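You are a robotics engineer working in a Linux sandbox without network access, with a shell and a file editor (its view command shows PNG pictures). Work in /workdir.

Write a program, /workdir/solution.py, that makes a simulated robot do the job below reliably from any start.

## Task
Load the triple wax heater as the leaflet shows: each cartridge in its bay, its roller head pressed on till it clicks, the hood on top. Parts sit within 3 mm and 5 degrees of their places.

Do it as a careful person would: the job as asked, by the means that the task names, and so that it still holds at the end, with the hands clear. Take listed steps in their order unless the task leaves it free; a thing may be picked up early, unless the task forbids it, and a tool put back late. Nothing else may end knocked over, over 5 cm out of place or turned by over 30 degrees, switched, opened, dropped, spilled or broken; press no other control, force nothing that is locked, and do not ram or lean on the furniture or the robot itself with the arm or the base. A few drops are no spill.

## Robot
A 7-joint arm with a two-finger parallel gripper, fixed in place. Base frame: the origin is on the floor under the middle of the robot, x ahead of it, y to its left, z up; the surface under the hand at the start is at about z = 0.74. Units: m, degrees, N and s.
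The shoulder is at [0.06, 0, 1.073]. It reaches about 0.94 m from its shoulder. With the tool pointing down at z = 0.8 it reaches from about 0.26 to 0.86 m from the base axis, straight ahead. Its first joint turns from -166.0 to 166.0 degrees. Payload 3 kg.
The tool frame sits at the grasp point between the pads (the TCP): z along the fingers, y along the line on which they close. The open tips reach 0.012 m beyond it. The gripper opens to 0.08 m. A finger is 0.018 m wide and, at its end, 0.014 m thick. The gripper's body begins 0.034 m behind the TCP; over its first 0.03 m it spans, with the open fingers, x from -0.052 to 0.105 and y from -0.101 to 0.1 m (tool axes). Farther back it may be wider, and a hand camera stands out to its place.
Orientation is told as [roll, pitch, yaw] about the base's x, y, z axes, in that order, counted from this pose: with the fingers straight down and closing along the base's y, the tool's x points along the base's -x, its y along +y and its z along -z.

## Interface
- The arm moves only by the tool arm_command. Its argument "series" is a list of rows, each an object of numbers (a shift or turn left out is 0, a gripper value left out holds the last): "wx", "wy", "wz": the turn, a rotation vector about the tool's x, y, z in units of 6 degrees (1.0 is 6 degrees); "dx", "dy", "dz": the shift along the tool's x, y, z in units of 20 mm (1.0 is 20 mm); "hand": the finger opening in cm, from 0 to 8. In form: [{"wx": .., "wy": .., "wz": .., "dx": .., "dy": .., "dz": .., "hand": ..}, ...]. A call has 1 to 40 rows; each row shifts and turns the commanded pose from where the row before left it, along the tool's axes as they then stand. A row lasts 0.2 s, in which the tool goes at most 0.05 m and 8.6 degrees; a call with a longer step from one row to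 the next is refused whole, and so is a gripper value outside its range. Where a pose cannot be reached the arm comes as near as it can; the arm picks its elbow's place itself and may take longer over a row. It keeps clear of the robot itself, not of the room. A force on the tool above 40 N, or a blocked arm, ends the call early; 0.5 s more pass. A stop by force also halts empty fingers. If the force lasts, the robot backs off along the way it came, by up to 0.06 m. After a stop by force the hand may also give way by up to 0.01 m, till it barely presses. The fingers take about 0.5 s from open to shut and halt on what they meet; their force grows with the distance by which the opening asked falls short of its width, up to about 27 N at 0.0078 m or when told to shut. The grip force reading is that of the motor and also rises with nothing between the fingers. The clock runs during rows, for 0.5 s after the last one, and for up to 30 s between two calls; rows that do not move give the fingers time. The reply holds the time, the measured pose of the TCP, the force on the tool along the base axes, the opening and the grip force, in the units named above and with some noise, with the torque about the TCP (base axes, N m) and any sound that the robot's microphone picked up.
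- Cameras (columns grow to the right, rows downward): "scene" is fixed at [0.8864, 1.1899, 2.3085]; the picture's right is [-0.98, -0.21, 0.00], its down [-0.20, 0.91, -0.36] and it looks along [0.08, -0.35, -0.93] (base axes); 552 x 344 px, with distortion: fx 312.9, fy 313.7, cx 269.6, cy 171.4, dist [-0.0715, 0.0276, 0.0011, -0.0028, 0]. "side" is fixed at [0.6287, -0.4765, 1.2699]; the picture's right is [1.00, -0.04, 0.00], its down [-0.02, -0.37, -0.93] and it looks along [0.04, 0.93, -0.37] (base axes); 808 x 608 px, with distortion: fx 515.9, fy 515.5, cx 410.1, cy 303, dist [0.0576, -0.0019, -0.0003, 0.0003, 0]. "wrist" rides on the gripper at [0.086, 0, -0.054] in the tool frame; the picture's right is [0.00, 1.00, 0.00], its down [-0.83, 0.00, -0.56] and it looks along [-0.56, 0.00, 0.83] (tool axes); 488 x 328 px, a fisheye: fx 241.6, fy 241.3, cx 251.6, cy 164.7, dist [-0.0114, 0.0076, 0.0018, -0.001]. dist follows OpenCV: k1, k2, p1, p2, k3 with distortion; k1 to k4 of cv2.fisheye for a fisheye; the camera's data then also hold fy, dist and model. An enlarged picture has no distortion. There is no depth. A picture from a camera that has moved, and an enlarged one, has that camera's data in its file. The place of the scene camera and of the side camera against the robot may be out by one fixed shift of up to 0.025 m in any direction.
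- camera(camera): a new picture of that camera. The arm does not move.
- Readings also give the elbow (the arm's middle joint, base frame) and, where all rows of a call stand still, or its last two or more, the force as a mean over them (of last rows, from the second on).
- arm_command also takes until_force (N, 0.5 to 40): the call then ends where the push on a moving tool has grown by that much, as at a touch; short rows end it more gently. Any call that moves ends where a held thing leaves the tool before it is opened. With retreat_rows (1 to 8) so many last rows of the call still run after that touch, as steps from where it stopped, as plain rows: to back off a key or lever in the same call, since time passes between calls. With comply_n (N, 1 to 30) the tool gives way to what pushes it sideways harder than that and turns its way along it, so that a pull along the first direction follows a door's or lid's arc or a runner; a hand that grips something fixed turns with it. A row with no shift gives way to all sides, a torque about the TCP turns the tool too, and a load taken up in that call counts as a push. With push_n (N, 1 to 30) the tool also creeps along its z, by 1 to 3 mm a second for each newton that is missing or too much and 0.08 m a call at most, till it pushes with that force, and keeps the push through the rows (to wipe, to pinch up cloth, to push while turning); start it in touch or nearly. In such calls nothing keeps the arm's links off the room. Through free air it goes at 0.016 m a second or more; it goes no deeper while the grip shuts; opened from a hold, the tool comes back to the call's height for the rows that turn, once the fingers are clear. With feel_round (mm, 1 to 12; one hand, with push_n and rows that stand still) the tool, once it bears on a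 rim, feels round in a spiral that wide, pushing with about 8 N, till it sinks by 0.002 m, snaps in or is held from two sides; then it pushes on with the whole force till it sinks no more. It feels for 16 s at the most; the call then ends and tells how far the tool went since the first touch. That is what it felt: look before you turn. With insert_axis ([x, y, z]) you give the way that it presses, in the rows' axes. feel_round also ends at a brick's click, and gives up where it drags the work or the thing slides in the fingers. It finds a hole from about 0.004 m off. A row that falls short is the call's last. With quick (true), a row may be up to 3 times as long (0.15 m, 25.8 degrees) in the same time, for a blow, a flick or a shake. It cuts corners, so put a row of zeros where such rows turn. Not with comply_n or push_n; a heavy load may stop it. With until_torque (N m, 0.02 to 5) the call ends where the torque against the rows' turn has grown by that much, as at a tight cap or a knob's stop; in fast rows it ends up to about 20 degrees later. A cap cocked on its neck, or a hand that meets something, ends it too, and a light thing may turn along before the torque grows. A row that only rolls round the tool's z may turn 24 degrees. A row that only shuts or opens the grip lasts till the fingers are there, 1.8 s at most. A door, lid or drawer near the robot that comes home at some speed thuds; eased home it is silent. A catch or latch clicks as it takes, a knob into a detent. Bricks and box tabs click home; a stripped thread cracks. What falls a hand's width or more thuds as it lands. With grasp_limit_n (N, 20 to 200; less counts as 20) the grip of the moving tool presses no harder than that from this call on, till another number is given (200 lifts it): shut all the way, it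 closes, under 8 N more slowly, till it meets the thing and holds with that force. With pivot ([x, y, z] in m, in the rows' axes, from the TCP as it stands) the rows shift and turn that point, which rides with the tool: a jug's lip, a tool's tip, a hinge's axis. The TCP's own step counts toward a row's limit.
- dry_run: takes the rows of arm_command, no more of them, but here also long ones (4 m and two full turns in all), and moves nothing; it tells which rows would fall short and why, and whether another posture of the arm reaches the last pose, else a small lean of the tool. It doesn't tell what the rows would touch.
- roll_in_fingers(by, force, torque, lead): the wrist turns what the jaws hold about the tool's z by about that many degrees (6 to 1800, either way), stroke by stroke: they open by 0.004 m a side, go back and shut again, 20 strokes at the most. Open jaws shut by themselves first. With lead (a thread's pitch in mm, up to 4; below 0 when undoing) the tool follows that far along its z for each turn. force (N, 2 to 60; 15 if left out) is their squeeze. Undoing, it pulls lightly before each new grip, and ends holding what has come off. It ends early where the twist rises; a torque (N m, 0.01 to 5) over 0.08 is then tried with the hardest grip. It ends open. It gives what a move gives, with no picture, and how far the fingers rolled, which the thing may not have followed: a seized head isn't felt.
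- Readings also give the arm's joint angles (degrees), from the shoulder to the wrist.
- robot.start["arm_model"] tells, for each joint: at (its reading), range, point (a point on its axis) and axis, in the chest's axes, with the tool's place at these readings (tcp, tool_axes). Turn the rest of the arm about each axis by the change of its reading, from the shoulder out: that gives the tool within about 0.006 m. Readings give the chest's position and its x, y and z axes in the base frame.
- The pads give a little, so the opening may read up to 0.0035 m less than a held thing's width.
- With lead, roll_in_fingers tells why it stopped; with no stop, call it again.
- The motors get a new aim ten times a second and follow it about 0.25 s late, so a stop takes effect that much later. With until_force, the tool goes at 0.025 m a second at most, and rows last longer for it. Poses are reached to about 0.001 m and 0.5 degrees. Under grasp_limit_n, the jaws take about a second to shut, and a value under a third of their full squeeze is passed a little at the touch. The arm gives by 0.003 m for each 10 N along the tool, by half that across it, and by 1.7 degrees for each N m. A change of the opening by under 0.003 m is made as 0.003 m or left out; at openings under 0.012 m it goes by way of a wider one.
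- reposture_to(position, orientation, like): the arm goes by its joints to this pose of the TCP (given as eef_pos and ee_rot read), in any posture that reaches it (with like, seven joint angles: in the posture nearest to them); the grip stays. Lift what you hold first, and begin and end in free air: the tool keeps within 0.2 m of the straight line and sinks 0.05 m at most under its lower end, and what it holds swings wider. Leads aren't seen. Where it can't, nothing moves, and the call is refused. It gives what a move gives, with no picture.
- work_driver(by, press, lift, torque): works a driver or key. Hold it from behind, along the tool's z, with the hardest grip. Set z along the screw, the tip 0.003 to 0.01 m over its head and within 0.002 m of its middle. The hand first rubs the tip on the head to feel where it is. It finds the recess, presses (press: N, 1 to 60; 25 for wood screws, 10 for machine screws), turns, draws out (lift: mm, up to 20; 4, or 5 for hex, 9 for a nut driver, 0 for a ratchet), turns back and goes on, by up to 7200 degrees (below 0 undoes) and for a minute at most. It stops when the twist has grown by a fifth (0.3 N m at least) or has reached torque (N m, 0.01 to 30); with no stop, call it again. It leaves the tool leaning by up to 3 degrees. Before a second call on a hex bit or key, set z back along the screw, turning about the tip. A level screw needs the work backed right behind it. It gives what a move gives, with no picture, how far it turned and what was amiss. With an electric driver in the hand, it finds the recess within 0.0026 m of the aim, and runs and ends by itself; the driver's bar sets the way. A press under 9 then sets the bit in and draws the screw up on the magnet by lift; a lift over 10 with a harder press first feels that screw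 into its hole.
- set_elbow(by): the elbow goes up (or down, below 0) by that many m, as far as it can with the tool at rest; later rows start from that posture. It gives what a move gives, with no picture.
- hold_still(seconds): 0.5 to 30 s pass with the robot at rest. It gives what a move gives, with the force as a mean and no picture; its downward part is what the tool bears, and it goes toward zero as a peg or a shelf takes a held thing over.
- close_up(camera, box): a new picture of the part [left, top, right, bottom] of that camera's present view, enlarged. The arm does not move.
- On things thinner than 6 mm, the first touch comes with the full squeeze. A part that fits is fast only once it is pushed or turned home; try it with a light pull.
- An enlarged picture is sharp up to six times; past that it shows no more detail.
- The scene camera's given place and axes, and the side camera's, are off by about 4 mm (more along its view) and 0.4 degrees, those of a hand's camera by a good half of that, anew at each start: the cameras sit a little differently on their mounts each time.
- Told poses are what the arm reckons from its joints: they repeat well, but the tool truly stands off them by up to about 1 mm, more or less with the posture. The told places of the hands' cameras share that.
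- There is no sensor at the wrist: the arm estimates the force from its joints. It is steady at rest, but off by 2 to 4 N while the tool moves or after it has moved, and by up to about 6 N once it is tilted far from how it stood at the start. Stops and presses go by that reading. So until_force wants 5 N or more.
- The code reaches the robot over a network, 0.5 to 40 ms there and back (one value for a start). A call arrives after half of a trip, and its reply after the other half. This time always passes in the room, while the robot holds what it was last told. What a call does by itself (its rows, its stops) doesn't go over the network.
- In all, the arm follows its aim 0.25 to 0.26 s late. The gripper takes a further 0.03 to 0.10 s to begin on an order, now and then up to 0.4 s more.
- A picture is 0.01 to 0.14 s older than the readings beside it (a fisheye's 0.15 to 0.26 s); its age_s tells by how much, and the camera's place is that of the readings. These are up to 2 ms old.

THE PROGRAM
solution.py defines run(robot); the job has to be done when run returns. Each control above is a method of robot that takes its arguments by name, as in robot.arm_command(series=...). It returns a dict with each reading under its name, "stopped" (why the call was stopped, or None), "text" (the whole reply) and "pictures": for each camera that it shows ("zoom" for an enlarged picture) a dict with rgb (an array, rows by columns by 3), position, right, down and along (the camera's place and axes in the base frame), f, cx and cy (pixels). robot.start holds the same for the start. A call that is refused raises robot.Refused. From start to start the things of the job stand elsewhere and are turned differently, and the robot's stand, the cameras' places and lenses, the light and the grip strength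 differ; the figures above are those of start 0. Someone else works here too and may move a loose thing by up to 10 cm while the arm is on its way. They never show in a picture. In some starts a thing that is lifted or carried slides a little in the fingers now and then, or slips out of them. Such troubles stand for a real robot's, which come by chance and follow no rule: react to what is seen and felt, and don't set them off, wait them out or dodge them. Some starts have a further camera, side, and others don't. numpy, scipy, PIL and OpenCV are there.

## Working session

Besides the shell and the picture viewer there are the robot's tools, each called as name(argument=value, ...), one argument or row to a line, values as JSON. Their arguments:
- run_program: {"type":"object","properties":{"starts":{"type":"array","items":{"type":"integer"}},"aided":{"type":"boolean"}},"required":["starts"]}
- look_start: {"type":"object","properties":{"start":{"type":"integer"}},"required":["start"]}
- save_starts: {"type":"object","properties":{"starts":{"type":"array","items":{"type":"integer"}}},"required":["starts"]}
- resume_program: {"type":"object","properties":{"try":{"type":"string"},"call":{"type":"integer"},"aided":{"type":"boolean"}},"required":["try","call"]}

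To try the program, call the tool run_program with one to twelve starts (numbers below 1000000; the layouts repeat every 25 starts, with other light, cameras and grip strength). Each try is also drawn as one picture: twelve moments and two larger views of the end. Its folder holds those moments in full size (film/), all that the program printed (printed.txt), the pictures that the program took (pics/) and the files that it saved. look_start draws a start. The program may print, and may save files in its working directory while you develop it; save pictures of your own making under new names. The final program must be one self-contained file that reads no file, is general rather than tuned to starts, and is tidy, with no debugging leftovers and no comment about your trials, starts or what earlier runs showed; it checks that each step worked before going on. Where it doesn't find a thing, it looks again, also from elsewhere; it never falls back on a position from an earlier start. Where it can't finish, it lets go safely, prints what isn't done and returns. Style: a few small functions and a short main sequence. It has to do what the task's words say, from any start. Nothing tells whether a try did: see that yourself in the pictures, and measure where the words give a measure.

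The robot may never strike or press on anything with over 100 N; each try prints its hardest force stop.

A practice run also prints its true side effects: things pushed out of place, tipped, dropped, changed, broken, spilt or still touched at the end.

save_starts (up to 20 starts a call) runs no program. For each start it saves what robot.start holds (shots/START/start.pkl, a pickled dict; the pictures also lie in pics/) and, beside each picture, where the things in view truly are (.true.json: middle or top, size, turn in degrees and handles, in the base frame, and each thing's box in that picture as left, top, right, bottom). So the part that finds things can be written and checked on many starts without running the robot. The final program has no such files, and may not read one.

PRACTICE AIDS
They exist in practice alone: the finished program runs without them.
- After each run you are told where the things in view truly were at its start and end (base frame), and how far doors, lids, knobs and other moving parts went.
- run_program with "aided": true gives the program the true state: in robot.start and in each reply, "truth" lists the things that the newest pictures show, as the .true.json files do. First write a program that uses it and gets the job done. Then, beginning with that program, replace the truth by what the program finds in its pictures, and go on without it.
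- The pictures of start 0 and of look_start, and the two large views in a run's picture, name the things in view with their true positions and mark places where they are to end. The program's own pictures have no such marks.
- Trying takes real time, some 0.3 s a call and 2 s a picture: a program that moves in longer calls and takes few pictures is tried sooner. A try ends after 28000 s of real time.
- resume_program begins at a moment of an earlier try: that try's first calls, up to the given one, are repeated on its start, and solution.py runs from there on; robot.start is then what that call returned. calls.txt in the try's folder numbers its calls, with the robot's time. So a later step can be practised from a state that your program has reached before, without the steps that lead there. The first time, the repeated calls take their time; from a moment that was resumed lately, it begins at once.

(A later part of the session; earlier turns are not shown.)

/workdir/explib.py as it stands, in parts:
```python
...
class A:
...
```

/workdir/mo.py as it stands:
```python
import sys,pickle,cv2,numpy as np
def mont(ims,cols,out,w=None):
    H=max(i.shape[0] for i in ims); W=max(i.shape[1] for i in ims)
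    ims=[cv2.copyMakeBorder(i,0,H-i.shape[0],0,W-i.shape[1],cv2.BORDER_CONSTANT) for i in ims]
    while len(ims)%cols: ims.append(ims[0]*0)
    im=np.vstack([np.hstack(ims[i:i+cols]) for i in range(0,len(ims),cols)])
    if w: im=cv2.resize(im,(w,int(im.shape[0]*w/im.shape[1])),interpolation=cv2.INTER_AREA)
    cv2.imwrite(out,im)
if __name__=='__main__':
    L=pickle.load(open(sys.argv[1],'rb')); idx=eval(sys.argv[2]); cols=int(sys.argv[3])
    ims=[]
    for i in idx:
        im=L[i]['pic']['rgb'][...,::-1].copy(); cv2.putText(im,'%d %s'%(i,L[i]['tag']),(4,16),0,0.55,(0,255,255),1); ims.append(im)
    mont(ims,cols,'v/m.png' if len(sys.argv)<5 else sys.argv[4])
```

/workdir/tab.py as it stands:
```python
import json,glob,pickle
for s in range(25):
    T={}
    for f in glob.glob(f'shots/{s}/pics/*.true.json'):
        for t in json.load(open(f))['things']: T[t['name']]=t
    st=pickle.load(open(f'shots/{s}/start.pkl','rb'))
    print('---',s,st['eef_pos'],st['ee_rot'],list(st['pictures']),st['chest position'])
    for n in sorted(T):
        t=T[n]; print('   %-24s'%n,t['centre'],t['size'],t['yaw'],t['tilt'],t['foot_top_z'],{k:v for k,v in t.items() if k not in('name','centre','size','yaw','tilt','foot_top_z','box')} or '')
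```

View /workdir/v/a.png

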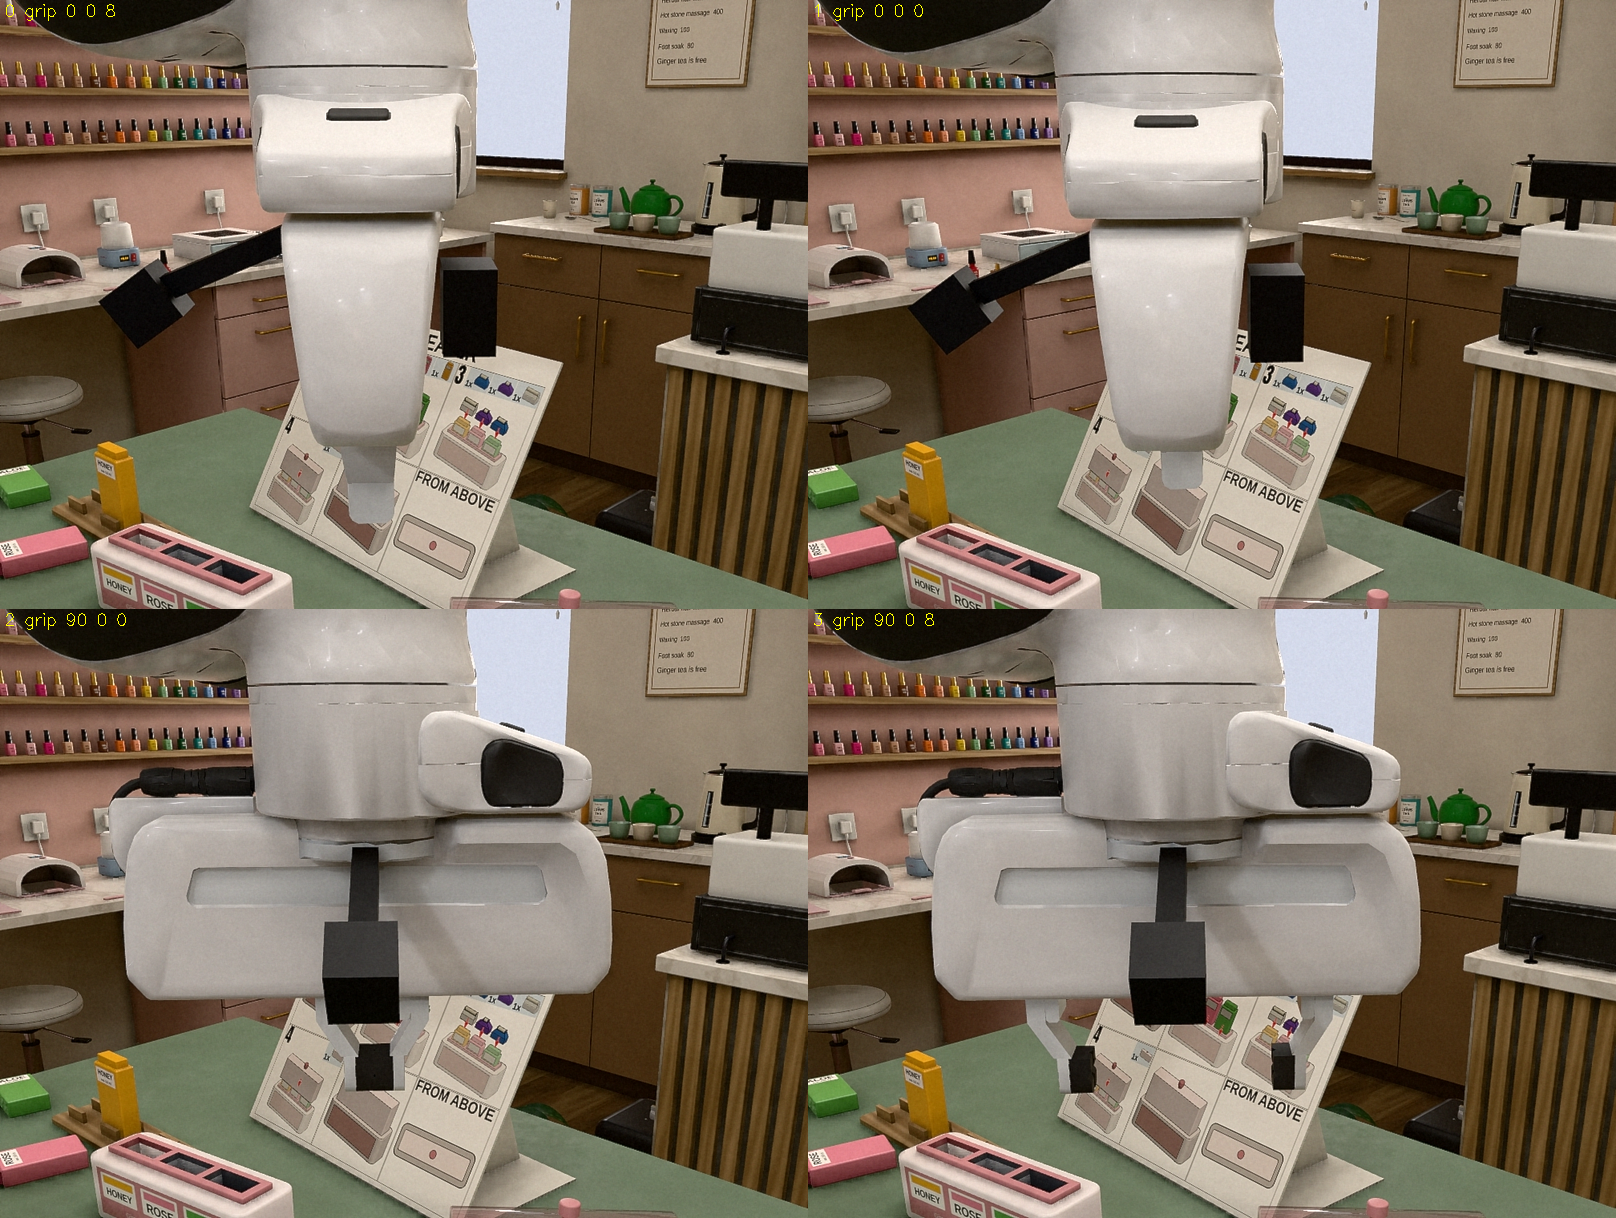

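View /workdir/v/b.png

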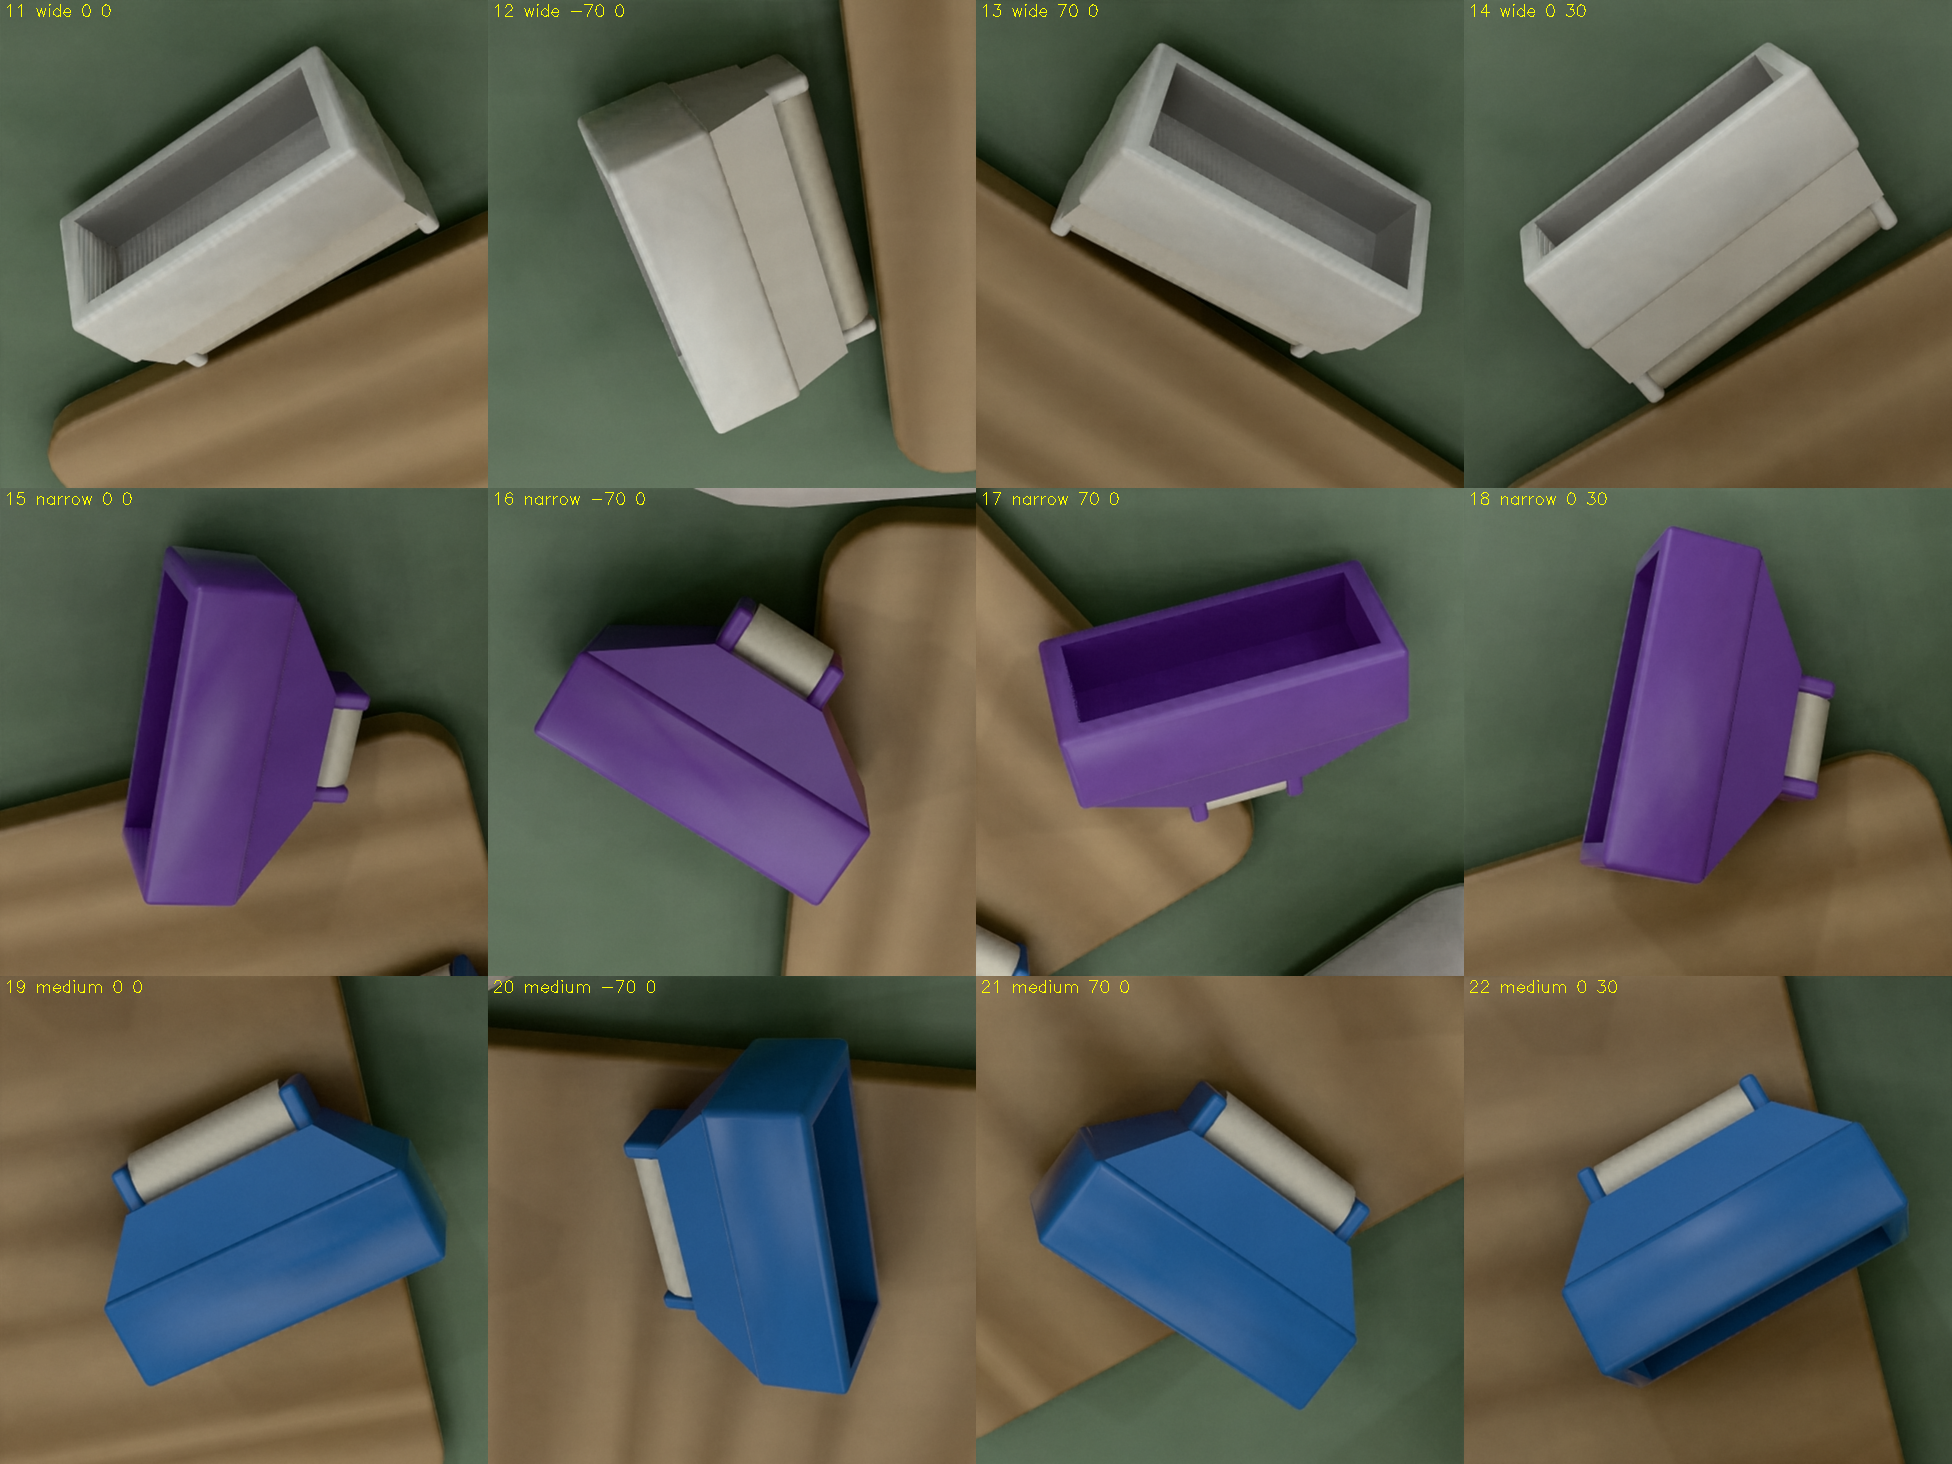

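```bash
cd /workdir; python3 mo.py runs/005_start0/log.pkl "[8,9,10,23,24,25,26,27,28,31,32,35]" 4 v/b.png;  python3 mo.py runs/005_start0/log.pkl "[4,6]" 2 v/a.png
```

```text
(no output)
```

View /workdir/v/b.png

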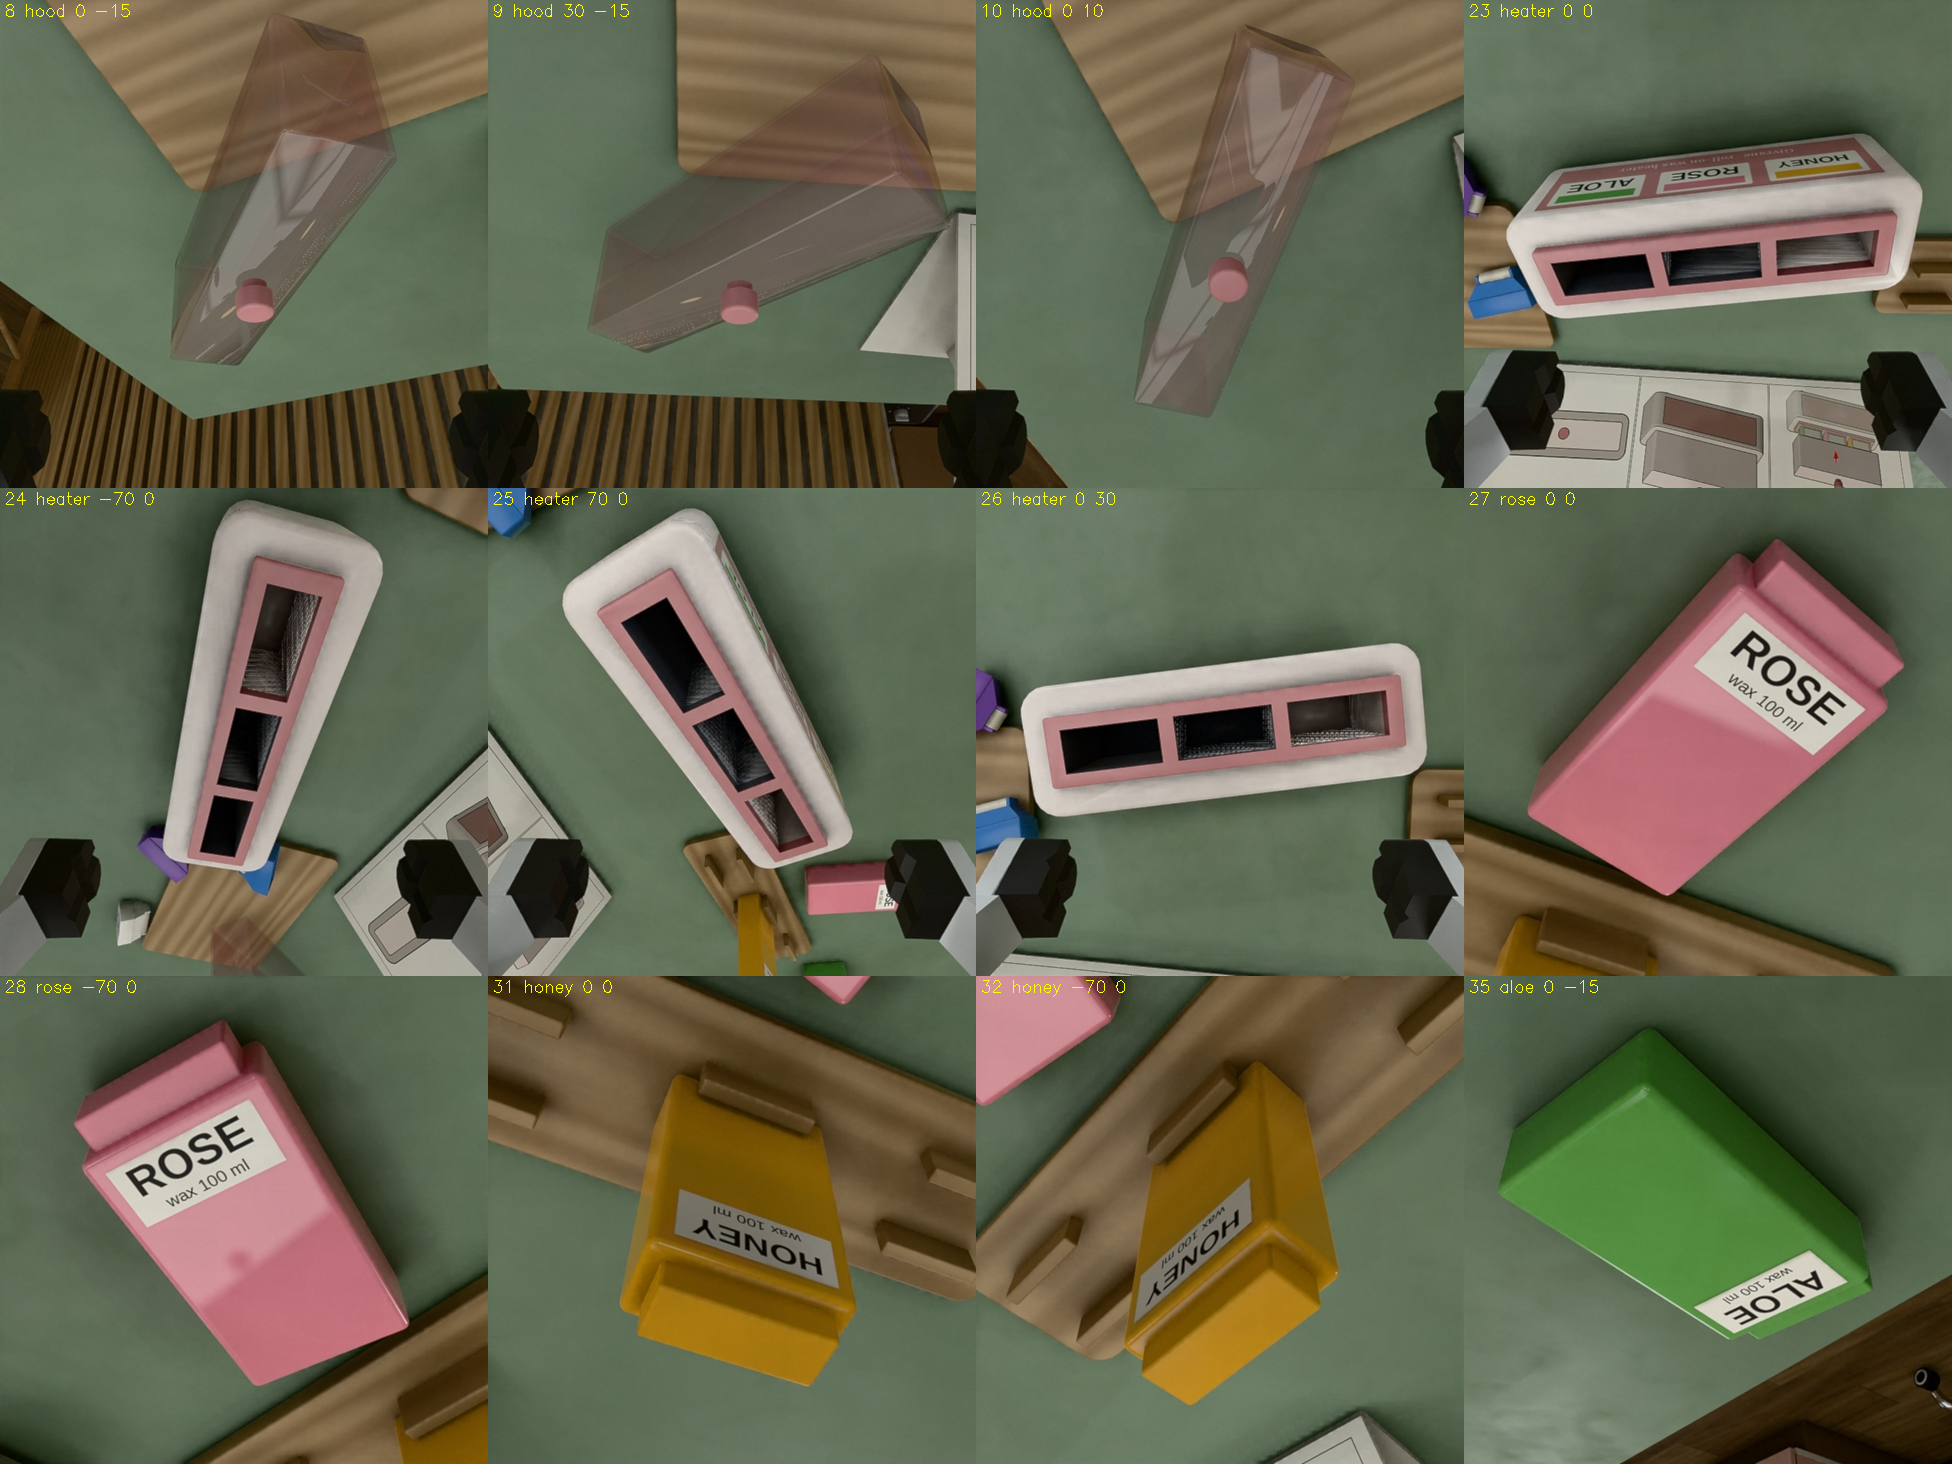

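View /workdir/v/a.png

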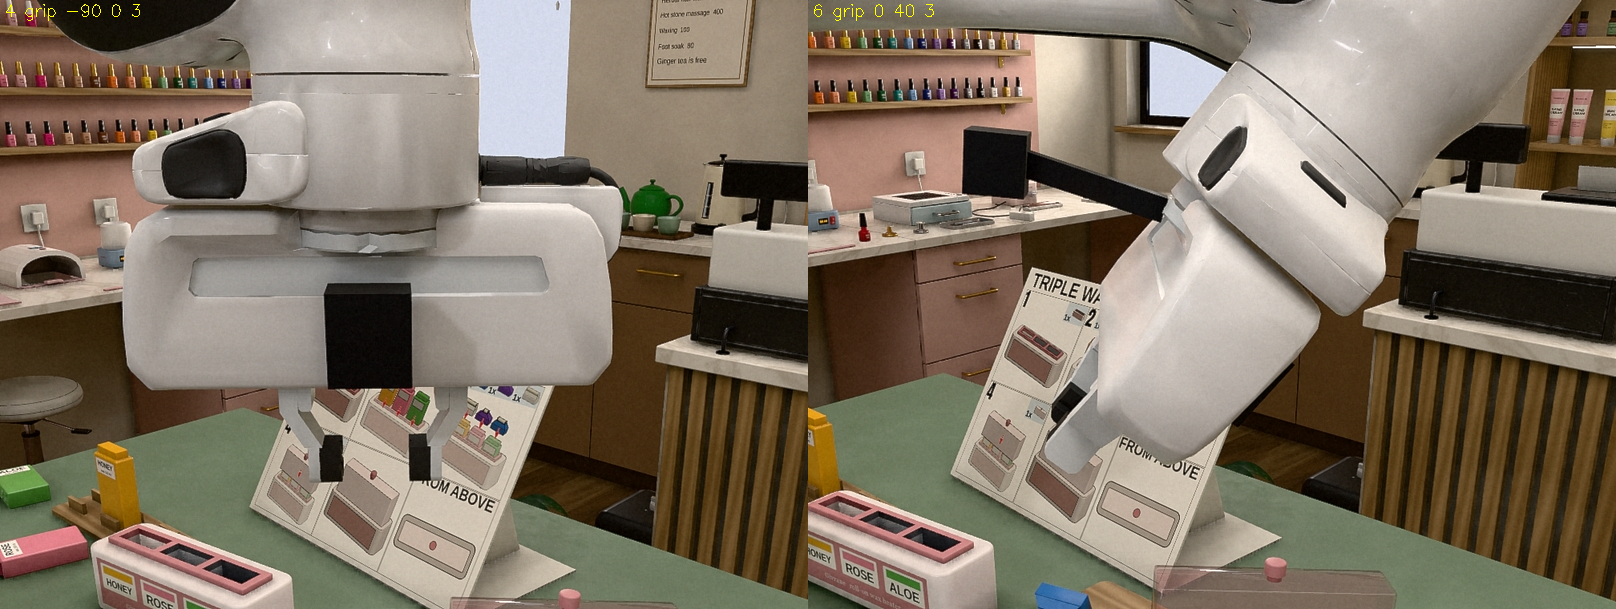

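```bash
cd /workdir
cat > meas.py <<'E'
import numpy as np, cv2, pickle
from scipy.spatial.transform import Rotation as Rot
from scipy.optimize import least_squares
from mo import mont
def rv(v): return Rot.from_rotvec(v).as_matrix()
def frame(R=np.eye(3),p=(0,0,0)):
    T=np.eye(4); T[:3,:3]=R; T[:3,3]=p; return T
def turn(ax,a): return frame(rv(np.eye(3)['xyz'.index(ax)]*np.radians(a)))
def shift(x=0,y=0,z=0): return frame(p=(x,y,z))
def ap(T,P): return P@T[:3,:3].T+T[:3,3]
def tw(x): return frame(rv(x[3:6]),x[:3])
def unit(v): return v/np.linalg.norm(v,axis=-1,keepdims=True)
def rect(l,w,z,x=0,y=0): return np.array([[x+a*l/2,y+b*w/2,z] for a,b in((1,1),(-1,1),(-1,-1),(1,-1))])
class Piece:
    def __init__(s,A,B,r=0,smooth=False):
        n=len(A); s.r=r; s.V=np.vstack([A,B]); c=s.V.mean(0); i=np.arange(n); j=(i+1)%n
        N=unit(np.vstack([np.cross(A[j]-A[i],B[i]-A[i]),np.cross(A[1]-A[0],A[2]-A[0]),np.cross(B[1]-B[0],B[2]-B[0])]))
        Q=np.vstack([A,A[0],B[0]]); N*=np.sign(((Q-c)*N).sum(1))[:,None]; s.N=N; s.d=(N*Q).sum(1)
        s.a=np.vstack([A,B,A]); s.b=np.vstack([A[j],B[j],B]); s.f=np.r_[np.c_[i,i*0+n],np.c_[i,i*0+n+1],np.c_[i,i-1 + n*(i==0)]]
        s.crease=np.r_[np.ones(2*n,bool),np.full(n,not smooth)]&(r==0)
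    def blocks(s,eye,P,eps=0.0004):
        a=s.N@eye-s.d-s.r*0.55+eps; b=(P-eye)@s.N.T
        with np.errstate(divide='ignore',invalid='ignore'): t=-a/b
        lo=np.where(b<0,t,0).max(1); hi=np.where(b>0,t,1).min(1)
        return lo<np.minimum(hi,1)
def box(l,w,z0,z1,r=0,x=0,y=0): return Piece(rect(l-2*r,w-2*r,z0+r,x,y),rect(l-2*r,w-2*r,z1-r,x,y),r)
def ring(r,n=16): a=np.arange(n)*2*np.pi/n; return r*np.cos(a),r*np.sin(a)
def cylx(r,l,z):
    c,s=ring(r); return Piece(np.c_[c*0-l/2,c,s+z],np.c_[c*0+l/2,c,s+z],0,True)
def cylz(r,z0,z1,rr=0):
    c,s=ring(r-rr); return Piece(np.c_[c,s,c*0+z0+rr],np.c_[c,s,c*0+z1-rr],rr,True)
def mark(P,n): return [(P[i],P[(i+1)%4],np.array(n,float)) for i in range(4)]
class View:
    def __init__(s,P):
        s.rgb=P['rgb']; C=np.c_[P['right'],P['down'],P['along']]; s.T0=frame(Rot.from_matrix(C).as_matrix(),P['position']); s.f=P['f']; s.c=np.array([P['cx'],P['cy']])
        s.lab=cv2.GaussianBlur(cv2.cvtColor(s.rgb.astype(np.float32)/255,cv2.COLOR_RGB2Lab),(0,0),0.8)*np.float32([1,1.5,1.5])
def proj(v,Q): return Q[:,:2]/Q[:,2:]*v.f+v.c
def samples(model,eye,K=10):
    pieces,marks=model; fr=((np.arange(K)+0.5)/K*0.9+0.05)[None,:,None]; Ps=[];Ds=[];oks=[];own=[]
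    for k,p in enumerate(pieces):
        fc=p.N@eye>p.d+p.r; sil=fc[p.f[:,0]]!=fc[p.f[:,1]]; ok=sil|(fc[p.f].all(1)&p.crease)
        D=unit(p.b-p.a); m=unit(np.cross(D,p.a-eye)); m*=np.sign((m*p.N[p.f].sum(1)).sum(1)+1e-12)[:,None]
        P=p.a[:,None]+(p.b-p.a)[:,None]*fr+(m*p.r)[:,None]
        L=np.linalg.norm(p.b-p.a,axis=1); keep=np.ones((len(L),K),bool); keep[L<0.006]=np.arange(K)==K//2
        Ps.append(P.reshape(-1,3)); Ds.append(np.repeat(D,K,0)); oks.append((ok[:,None]&keep).ravel()); own+= [k]*(len(D)*K)
    for a,b,n in marks:
        Ps.append(a+(b-a)*fr[0]); Ds.append(np.tile(unit(b-a),(K,1))); oks.append(np.full(K,unit(eye-a)@n>0.15)); own+=[-1]*K
    return np.vstack(Ps),np.vstack(Ds),np.concatenate(oks),np.array(own)
def visible(model,eye):
    P,D,ok,own=samples(model,eye)
    for k,p in enumerate(model[0]): ok&=~(p.blocks(eye,P)&(own!=k))
    return P,D,ok
def measure(v,M,model,reach):
    eye=np.linalg.inv(M)[:3,3]; P,D,ok=visible(model,eye); idx=np.nonzero(ok)[0]
    u=proj(v,ap(M,P[idx])); t=unit(proj(v,ap(M,P[idx]+D[idx]*1e-4))-u); n=np.c_[-t[:,1],t[:,0]]
    s=np.arange(-reach-1,reach+1.01,0.5)
    prof=0
    for o in(-2,0,2):
        X=(u[:,None]+n[:,None]*s[None,:,None]+t[:,None]*o).astype(np.float32); prof=prof+cv2.remap(v.lab,X[...,0],X[...,1],cv2.INTER_LINEAR,borderMode=cv2.BORDER_REPLICATE)/3
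    g=np.linalg.norm(prof[:,2:]-prof[:,:-2],axis=2); s=s[1:-1]
    pk=(g[:,1:-1]>=g[:,2:])&(g[:,1:-1]>g[:,:-2]); sc=np.where(pk,np.minimum(g[:,1:-1],8)*np.exp(-(s[1:-1]/reach)**2),0); j=sc.argmax(1)+1; r=np.arange(len(j))
    a,b,c=g[r,j-1],g[r,j],g[r,j+1]; off=s[j]+0.25*(a-c)/np.minimum(a-2*b+c,-1e-6)
    good=(sc.max(1)>1.2)&(u>3).all(1)&(u<np.array(v.rgb.shape[1::-1])-3).all(1)
    return idx[good],(u+n*off[:,None])[good],n[good]
def fit(items,make,par,free,reaches=(14,10,6,4,3,3),cam=np.zeros(6),camfree=False,perview=0.0005):
    """items: list of dict(T,views,kind)"""
    par=dict(par); nv=sum(len(it['views']) for it in items); dv=np.zeros((nv,6)); cam=cam.copy()
    for step,reach in enumerate(reaches):
        fr=free if step>=2 else []
        obs=[]; k=0
        for it in items:
            for v in it['views']:
                M=np.linalg.inv(v.T0@tw(cam)@tw(dv[k]))@it['T']; obs.append(measure(v,M,make(par,it['kind']),reach)); k+=1
        def unpack(x):
            p=dict(par); p.update({n:par[n]+x[i] for i,n in enumerate(fr)}); x=x[len(fr):]*1e-3
            return p,[it['T']@tw(x[6*i:6*i+6]*[1,1,1,20,20,20]) for i,it in enumerate(items)],cam+x[6*len(items):6*len(items)+6]*camfree,dv+x[6*len(items)+6:].reshape(nv,6)
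        def res(x):
            p,Ts,c,d=unpack(x); out=[]; k=0
            for it,T in zip(items,Ts):
                model=make(p,it['kind'])
                for v in it['views']:
                    M=np.linalg.inv(v.T0@tw(c)@tw(d[k]))@T; idx,u,n=obs[k]; k+=1
                    P=samples(model,np.linalg.inv(M)[:3,3])[0][idx]; e=((proj(v,ap(M,P))-u)*n).sum(1); sg=reach/5
                    out.append(np.sign(e)*np.sqrt(np.log1p((e/sg)**2))*0.7)
            out.append((d/[perview,perview,perview,.001,.001,.001]).ravel()); out.append(c/[.002,.002,.002,.004,.004,.004]); out.append(x[:len(fr)]*0.3)
            return np.concatenate(out)
        r=least_squares(res,np.zeros(len(fr)+6*len(items)+6+6*nv),max_nfev=6,diff_step=None,x_scale=1.0)
        par,Ts,cam,dv=unpack(r.x)
        for it,T in zip(items,Ts): it['T']=T
    ims=[];k=0
    for it in items:
        for v in it['views']:
            M=np.linalg.inv(v.T0@tw(cam)@tw(dv[k]))@it['T']; k+=1; ims.append(draw(v,M,make(par,it['kind'])))
        print(it['kind'],np.round(it['T'][:3,3],4),np.round(Rot.from_matrix(it['T'][:3,:3]).as_euler('ZXY',degrees=True),1))
    print({n:round(par[n],2) for n in free},'cam',np.round(cam*[1e3,1e3,1e3,57.3,57.3,57.3],2),'cost',r.cost/len(r.fun)); print('dv rms',np.round(dv.std(0)*[1e3,1e3,1e3,57.3,57.3,57.3],2))
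    return par,ims,cam
def draw(v,M,model):
    P,D,ok=visible(model,np.linalg.inv(M)[:3,3]); im=v.rgb[...,::-1].copy()
    for u in proj(v,ap(M,P[ok])): cv2.circle(im,tuple(int(round(a*16)) for a in u),14,(0,255,255),-1,cv2.LINE_AA,4)
    return im
E
cat > m1.py <<'E'
from meas import *
L=pickle.load(open('runs/005_start0/log.pkl','rb')); V=[View(l['pic']) for l in L]
def heater(p,k):
    p={a:b/1e3 for a,b in p.items()}
    marks=[]
    for i in(-1,0,1): marks+=mark(rect(p['bl'],p['bw'],p['H'],i*p['pitch']),(0,0,1))
    c=p['cr']-p['r']; a=np.radians(np.arange(4)[:,None]*90+np.array([0,30,60,90])).ravel()
    O=np.repeat(rect(p['L']-2*p['cr'],p['W']-2*p['cr'],0),4,0)+c*np.c_[np.cos(a),np.sin(a),a*0]
    return [Piece(O+[0,0,p['r']],O+[0,0,p['h']-p['r']],p['r'],True),box(p['fl'],p['fw'],p['h']-0.003,p['H'],p['fr'])],marks
par=dict(bl=58,bw=27,H=85,pitch=66,cr=12,r=5,L=236,W=80,h=80,fl=208,fw=42,fr=1)
items=[dict(kind='heater',T=shift(0.414,0.416,0.74)@turn('z',-37),views=V[23:27])]
par,ims,cam=fit(items,heater,par,['bl','bw','pitch','cr','r','h','fl','fw','H'],camfree=True,reaches=(10,8,6,4,3,3,2))
def cart(p,k):
    p={a:b/1e3 for a,b in p.items()}; marks=[]
    for s in(-1,1): marks+=mark(np.array([[a*p['ll']/2,s*(p['W']/2+0.0001),z] for a,z in((1,p['l0']),(-1,p['l0']),(-1,p['l1']),(1,p['l1']))]),(0,s,0))
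    return [box(p['L'],p['W'],0,p['h'],p['r']),box(p['nl'],p['nw'],p['h']-0.003,p['H'],p['nr'])],marks
par=dict(L=56,W=25,h=97,H=108,r=2,nl=48,nw=18,nr=1,ll=46,l0=70,l1=92)
c=shift(0,0,-0.054)
items=[dict(kind='rose',T=shift(0.192,0.577,0.7525)@turn('z',-59)@turn('x',90)@c,views=V[27:31]),dict(kind='honey',T=shift(0.272,0.661,0.803)@turn('z',-45)@c,views=V[31:34]),dict(kind='aloe',T=shift(0.09,0.796,0.7525)@turn('z',34)@turn('x',-90)@c,views=V[35:37])]
par,ims2,cam=fit(items,cart,par,['h','r','nl','nw','nr','ll','l0','l1'],cam=cam,camfree=True,reaches=(20,14,10,6,4,3,3))
mont(ims+ims2[:2]+ims2[4:6],4,'v/a.png')
E
time python3 m1.py
```

```text
heater [0.414  0.4163 0.7448] [-37.6  -0.   -0. ]
{'bl': np.float64(55.77), 'bw': np.float64(25.35), 'pitch': np.float64(64.81), 'cr': np.float64(16.6), 'r': np.float64(7.98), 'h': np.float64(77.26), 'fl': np.float64(203.89), 'fw': np.float64(41.01), 'H': np.float64(81.32)} cam [-1.01  1.96  4.51 -0.13 -0.08  0.01] cost 0.06577395144865093
dv rms [0.08 0.25 0.22 0.01 0.01 0.02]
rose [0.2389 0.6047 0.7529] [  43.8   89.9 -102.7]
honey [0.2724 0.6609 0.7493] [-45.   -0.   -0.1]
aloe [0.1202 0.7516 0.7526] [ 10.2 -89.8 -23.9]
{'h': np.float64(97.97), 'r': np.float64(3.03), 'nl': np.float64(46.05), 'nw': np.float64(17.01), 'nr': np.float64(1.45), 'll': np.float64(44.06), 'l0': np.float64(72.91), 'l1': np.float64(92.97)} cam [-1.03  1.31  1.36 -0.14 -0.11 -0.08] cost 0.03959285501054012
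dv rms [0.09 0.14 0.2  0.01 0.01 0.01]
real	0m31.864s
user	0m38.689s
sys	0m0.420s
```

View /workdir/v/a.png

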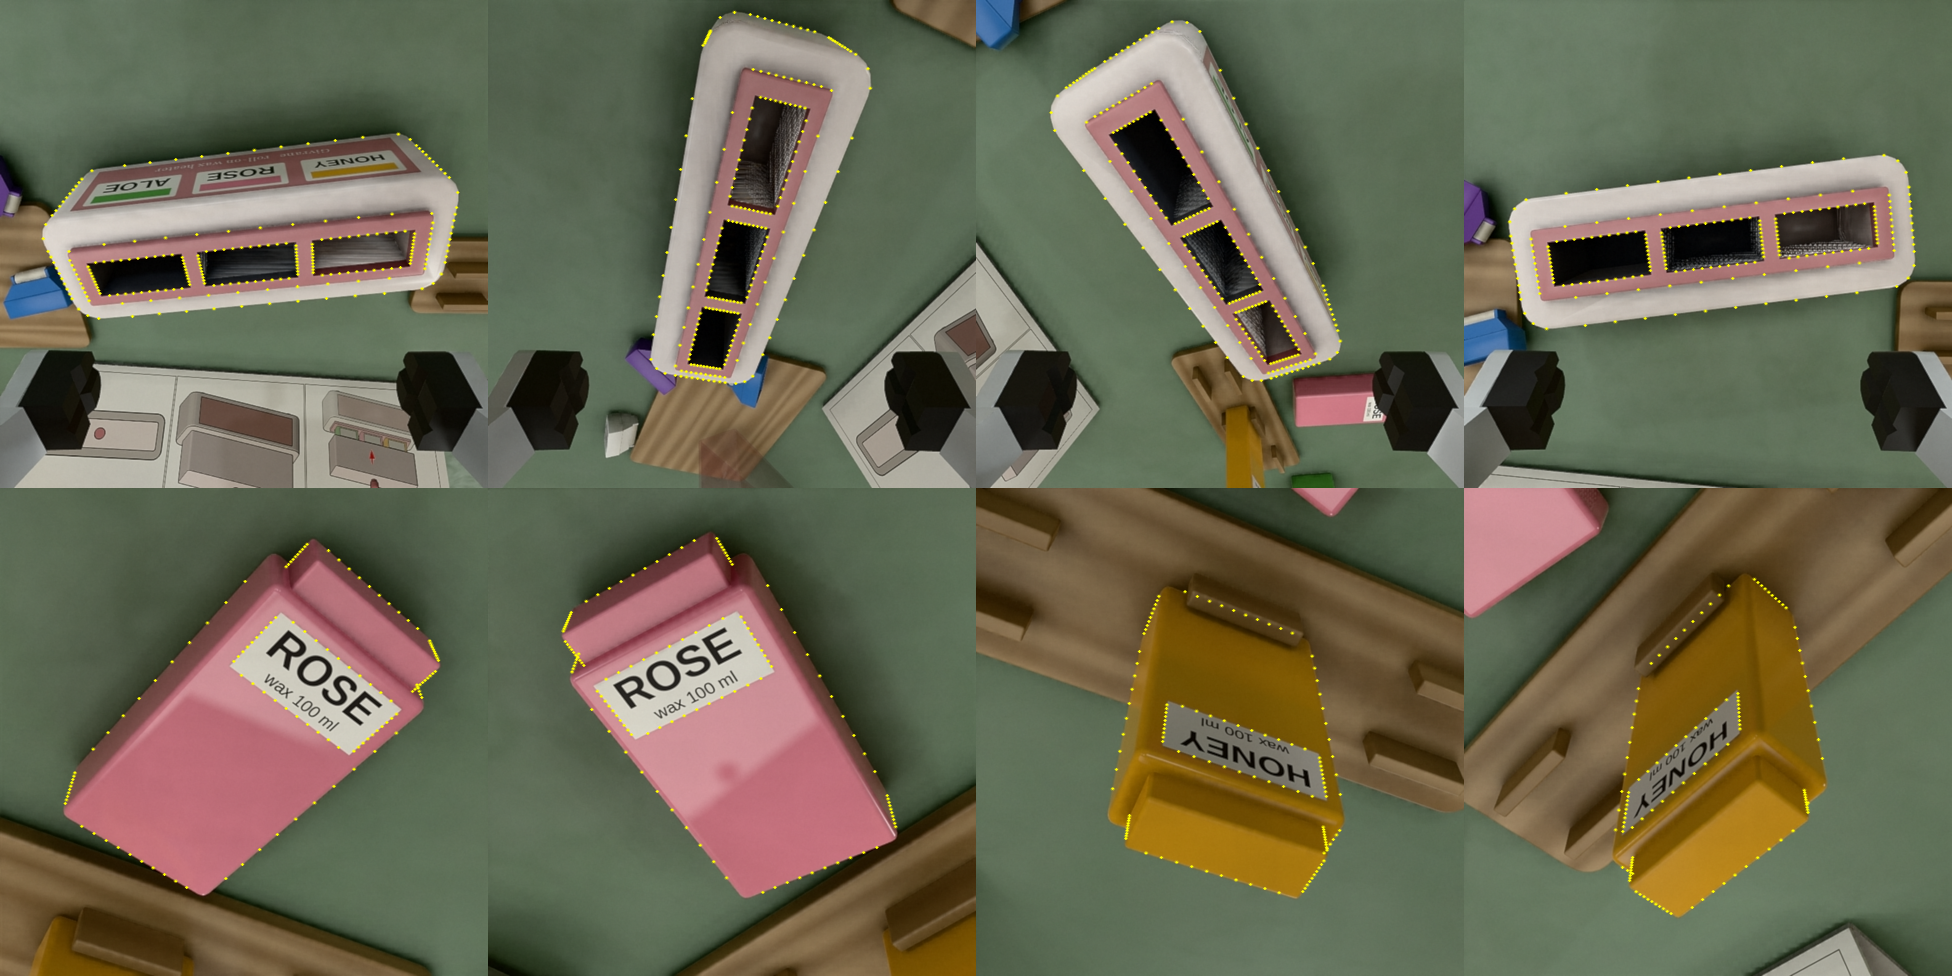

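```bash
cd /workdir; cat > m2.py <<'E'
from meas import *
L=pickle.load(open('runs/005_start0/log.pkl','rb')); V=[View(l['pic']) for l in L]
cam=np.array([-1.03,1.31,1.36,-0.14,-0.11,-0.08])/[1e3,1e3,1e3,57.3,57.3,57.3]
def head(p,k):
    p={a:b/1e3 for a,b in p.items()}; w=p[k]
    P=[box(p['L'],p['W'],0,p['h'],p['r']),Piece(rect(p['bl'],p['bw'],p['h']),rect(w+p['tl'],p['tw'],p['h2'])),cylx(p['rr'],w,p['rz'])]
    P+=[box(p['et'],p['ew'],p['h2']-0.002,p['eh'],p['er'],s*(w/2+p['ex'])) for s in(-1,1)]
    return P,mark(rect(p['sl'],p['sw'],0),(0,0,-1))
par=dict(L=54,W=24,h=15,r=1.5,bl=53,bw=23,tl=5,tw=11,h2=26,rr=4.5,rz=30.5,et=2.5,ew=10,eh=33,er=0.9,ex=1.5,sl=47,sw=18,wide=44,narrow=13,medium=28)
c=shift(0,0,-0.0175)
def best(kind,p,yaw,tilt,views,ys=(0,)):
    B=[]
    for sg in(1,-1):
      for y in ys:
        T=shift(*p)@turn('z',yaw)@turn('y',y)@turn('x',sg*tilt)@c; n=0
        for v in views:
            M=np.linalg.inv(v.T0@tw(cam))@T; idx,u,nn=measure(v,M,head(par,kind),6); n+=len(idx)
        B.append((n,sg,y,T))
    b=max(B,key=lambda b:b[0]); print(kind,[x[:3] for x in B]); return dict(kind=kind,T=b[3],views=views)
items=[best('wide',(0.639,0.166,0.751),142,110,V[11:15]),best('narrow',(0.537,0.28,0.757),-163,103,V[15:19],(-15,-10,10,15)),best('medium',(0.59,0.347,0.76),-30,110,V[19:23])]
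par,ims,cam=fit(items,head,par,[k for k in par if k not in('L',)],cam=cam,camfree=True,reaches=(24,16,16,12,8,5,4,3))
mont([ims[i] for i in(0,1,4,5,8,9,10,3)],4,'v/a.png')
def heater(p,k):
    p={a:b/1e3 for a,b in p.items()}
    marks=[]
    for i in(-1,0,1): marks+=mark(rect(p['bl'],p['bw'],p['H'],i*p['pitch']),(0,0,1))
    c=p['cr']-p['r']; a=np.radians(np.arange(4)[:,None]*90+np.array([0,30,60,90])).ravel()
    O=np.repeat(rect(p['L']-2*p['cr'],p['W']-2*p['cr'],0),4,0)+c*np.c_[np.cos(a),np.sin(a),a*0]
    return [Piece(O+[0,0,p['r']+p['z0']],O+[0,0,p['h']-p['r']],p['r'],True),box(p['fl'],p['fw'],p['h']-0.003,p['H'],p['fr'])],marks
par=dict(bl=56.5,bw=25.5,H=85,pitch=66,cr=16,r=8,L=236,W=80,h=80,fl=208,fw=42,fr=1.5,z0=0)
items=[dict(kind='heater',T=shift(0.414,0.416,0.74)@turn('z',-37.6),views=V[23:27])]
par,ims,cam=fit(items,heater,par,['bl','bw','pitch','cr','r','h','fl','fw','L','W','z0'],cam=cam,camfree=False,reaches=(6,6,6,4,3,3,2),perview=0.0003)
E
time python3 m2.py | sed 's/np.float64//g'
```

```text
wide [(626, 1, 0), (261, -1, 0)]
narrow [(347, 1, -15), (380, 1, -10), (688, 1, 10), (682, 1, 15), (154, -1, -15), (139, -1, -10), (153, -1, 10), (146, -1, 15)]
medium [(751, 1, 0), (74, -1, 0)]
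wide [0.6291 0.1527 0.7569] [-38.2  69.9 179.7]
narrow [0.5413 0.2632 0.7611] [ 59.   71.4 136.7]
medium [0.599  0.3616 0.766 ] [ 150.1   69.8 -179.8]
{'W': (24.2), 'h': (16.18), 'r': (1.4), 'bl': (52.05), 'bw': (21.97), 'tl': (5.91), 'tw': (14.9), 'h2': (27.11), 'rr': (5.47), 'rz': (29.62), 'et': (2.92), 'ew': (12.14), 'eh': (34.02), 'er': (1.05), 'ex': (1.47), 'sl': (46.67), 'sw': (17.73), 'wide': (46.11), 'narrow': (14.11), 'medium': (28.12)} cam [-1.14  1.38  1.3  -0.1  -0.12 -0.1 ] cost 0.0745915634238154
dv rms [0.11 0.1  0.1  0.01 0.01 0.01]
heater [0.414  0.416  0.7402] [-37.5  -0.1  -0.1]
{'bl': (56.78), 'bw': (25.81), 'pitch': (65.99), 'cr': (15.88), 'r': (6.97), 'h': (80.42), 'fl': (207.92), 'fw': (41.92), 'L': (240.14), 'W': (80.39), 'z0': (1.61)} cam [-1.14  1.38  1.3  -0.1  -0.12 -0.1 ] cost 0.042969348470982986
dv rms [0.06 0.07 0.23 0.01 0.02 0.01]
real	1m17.246s
user	1m25.411s
sys	0m0.456s
```

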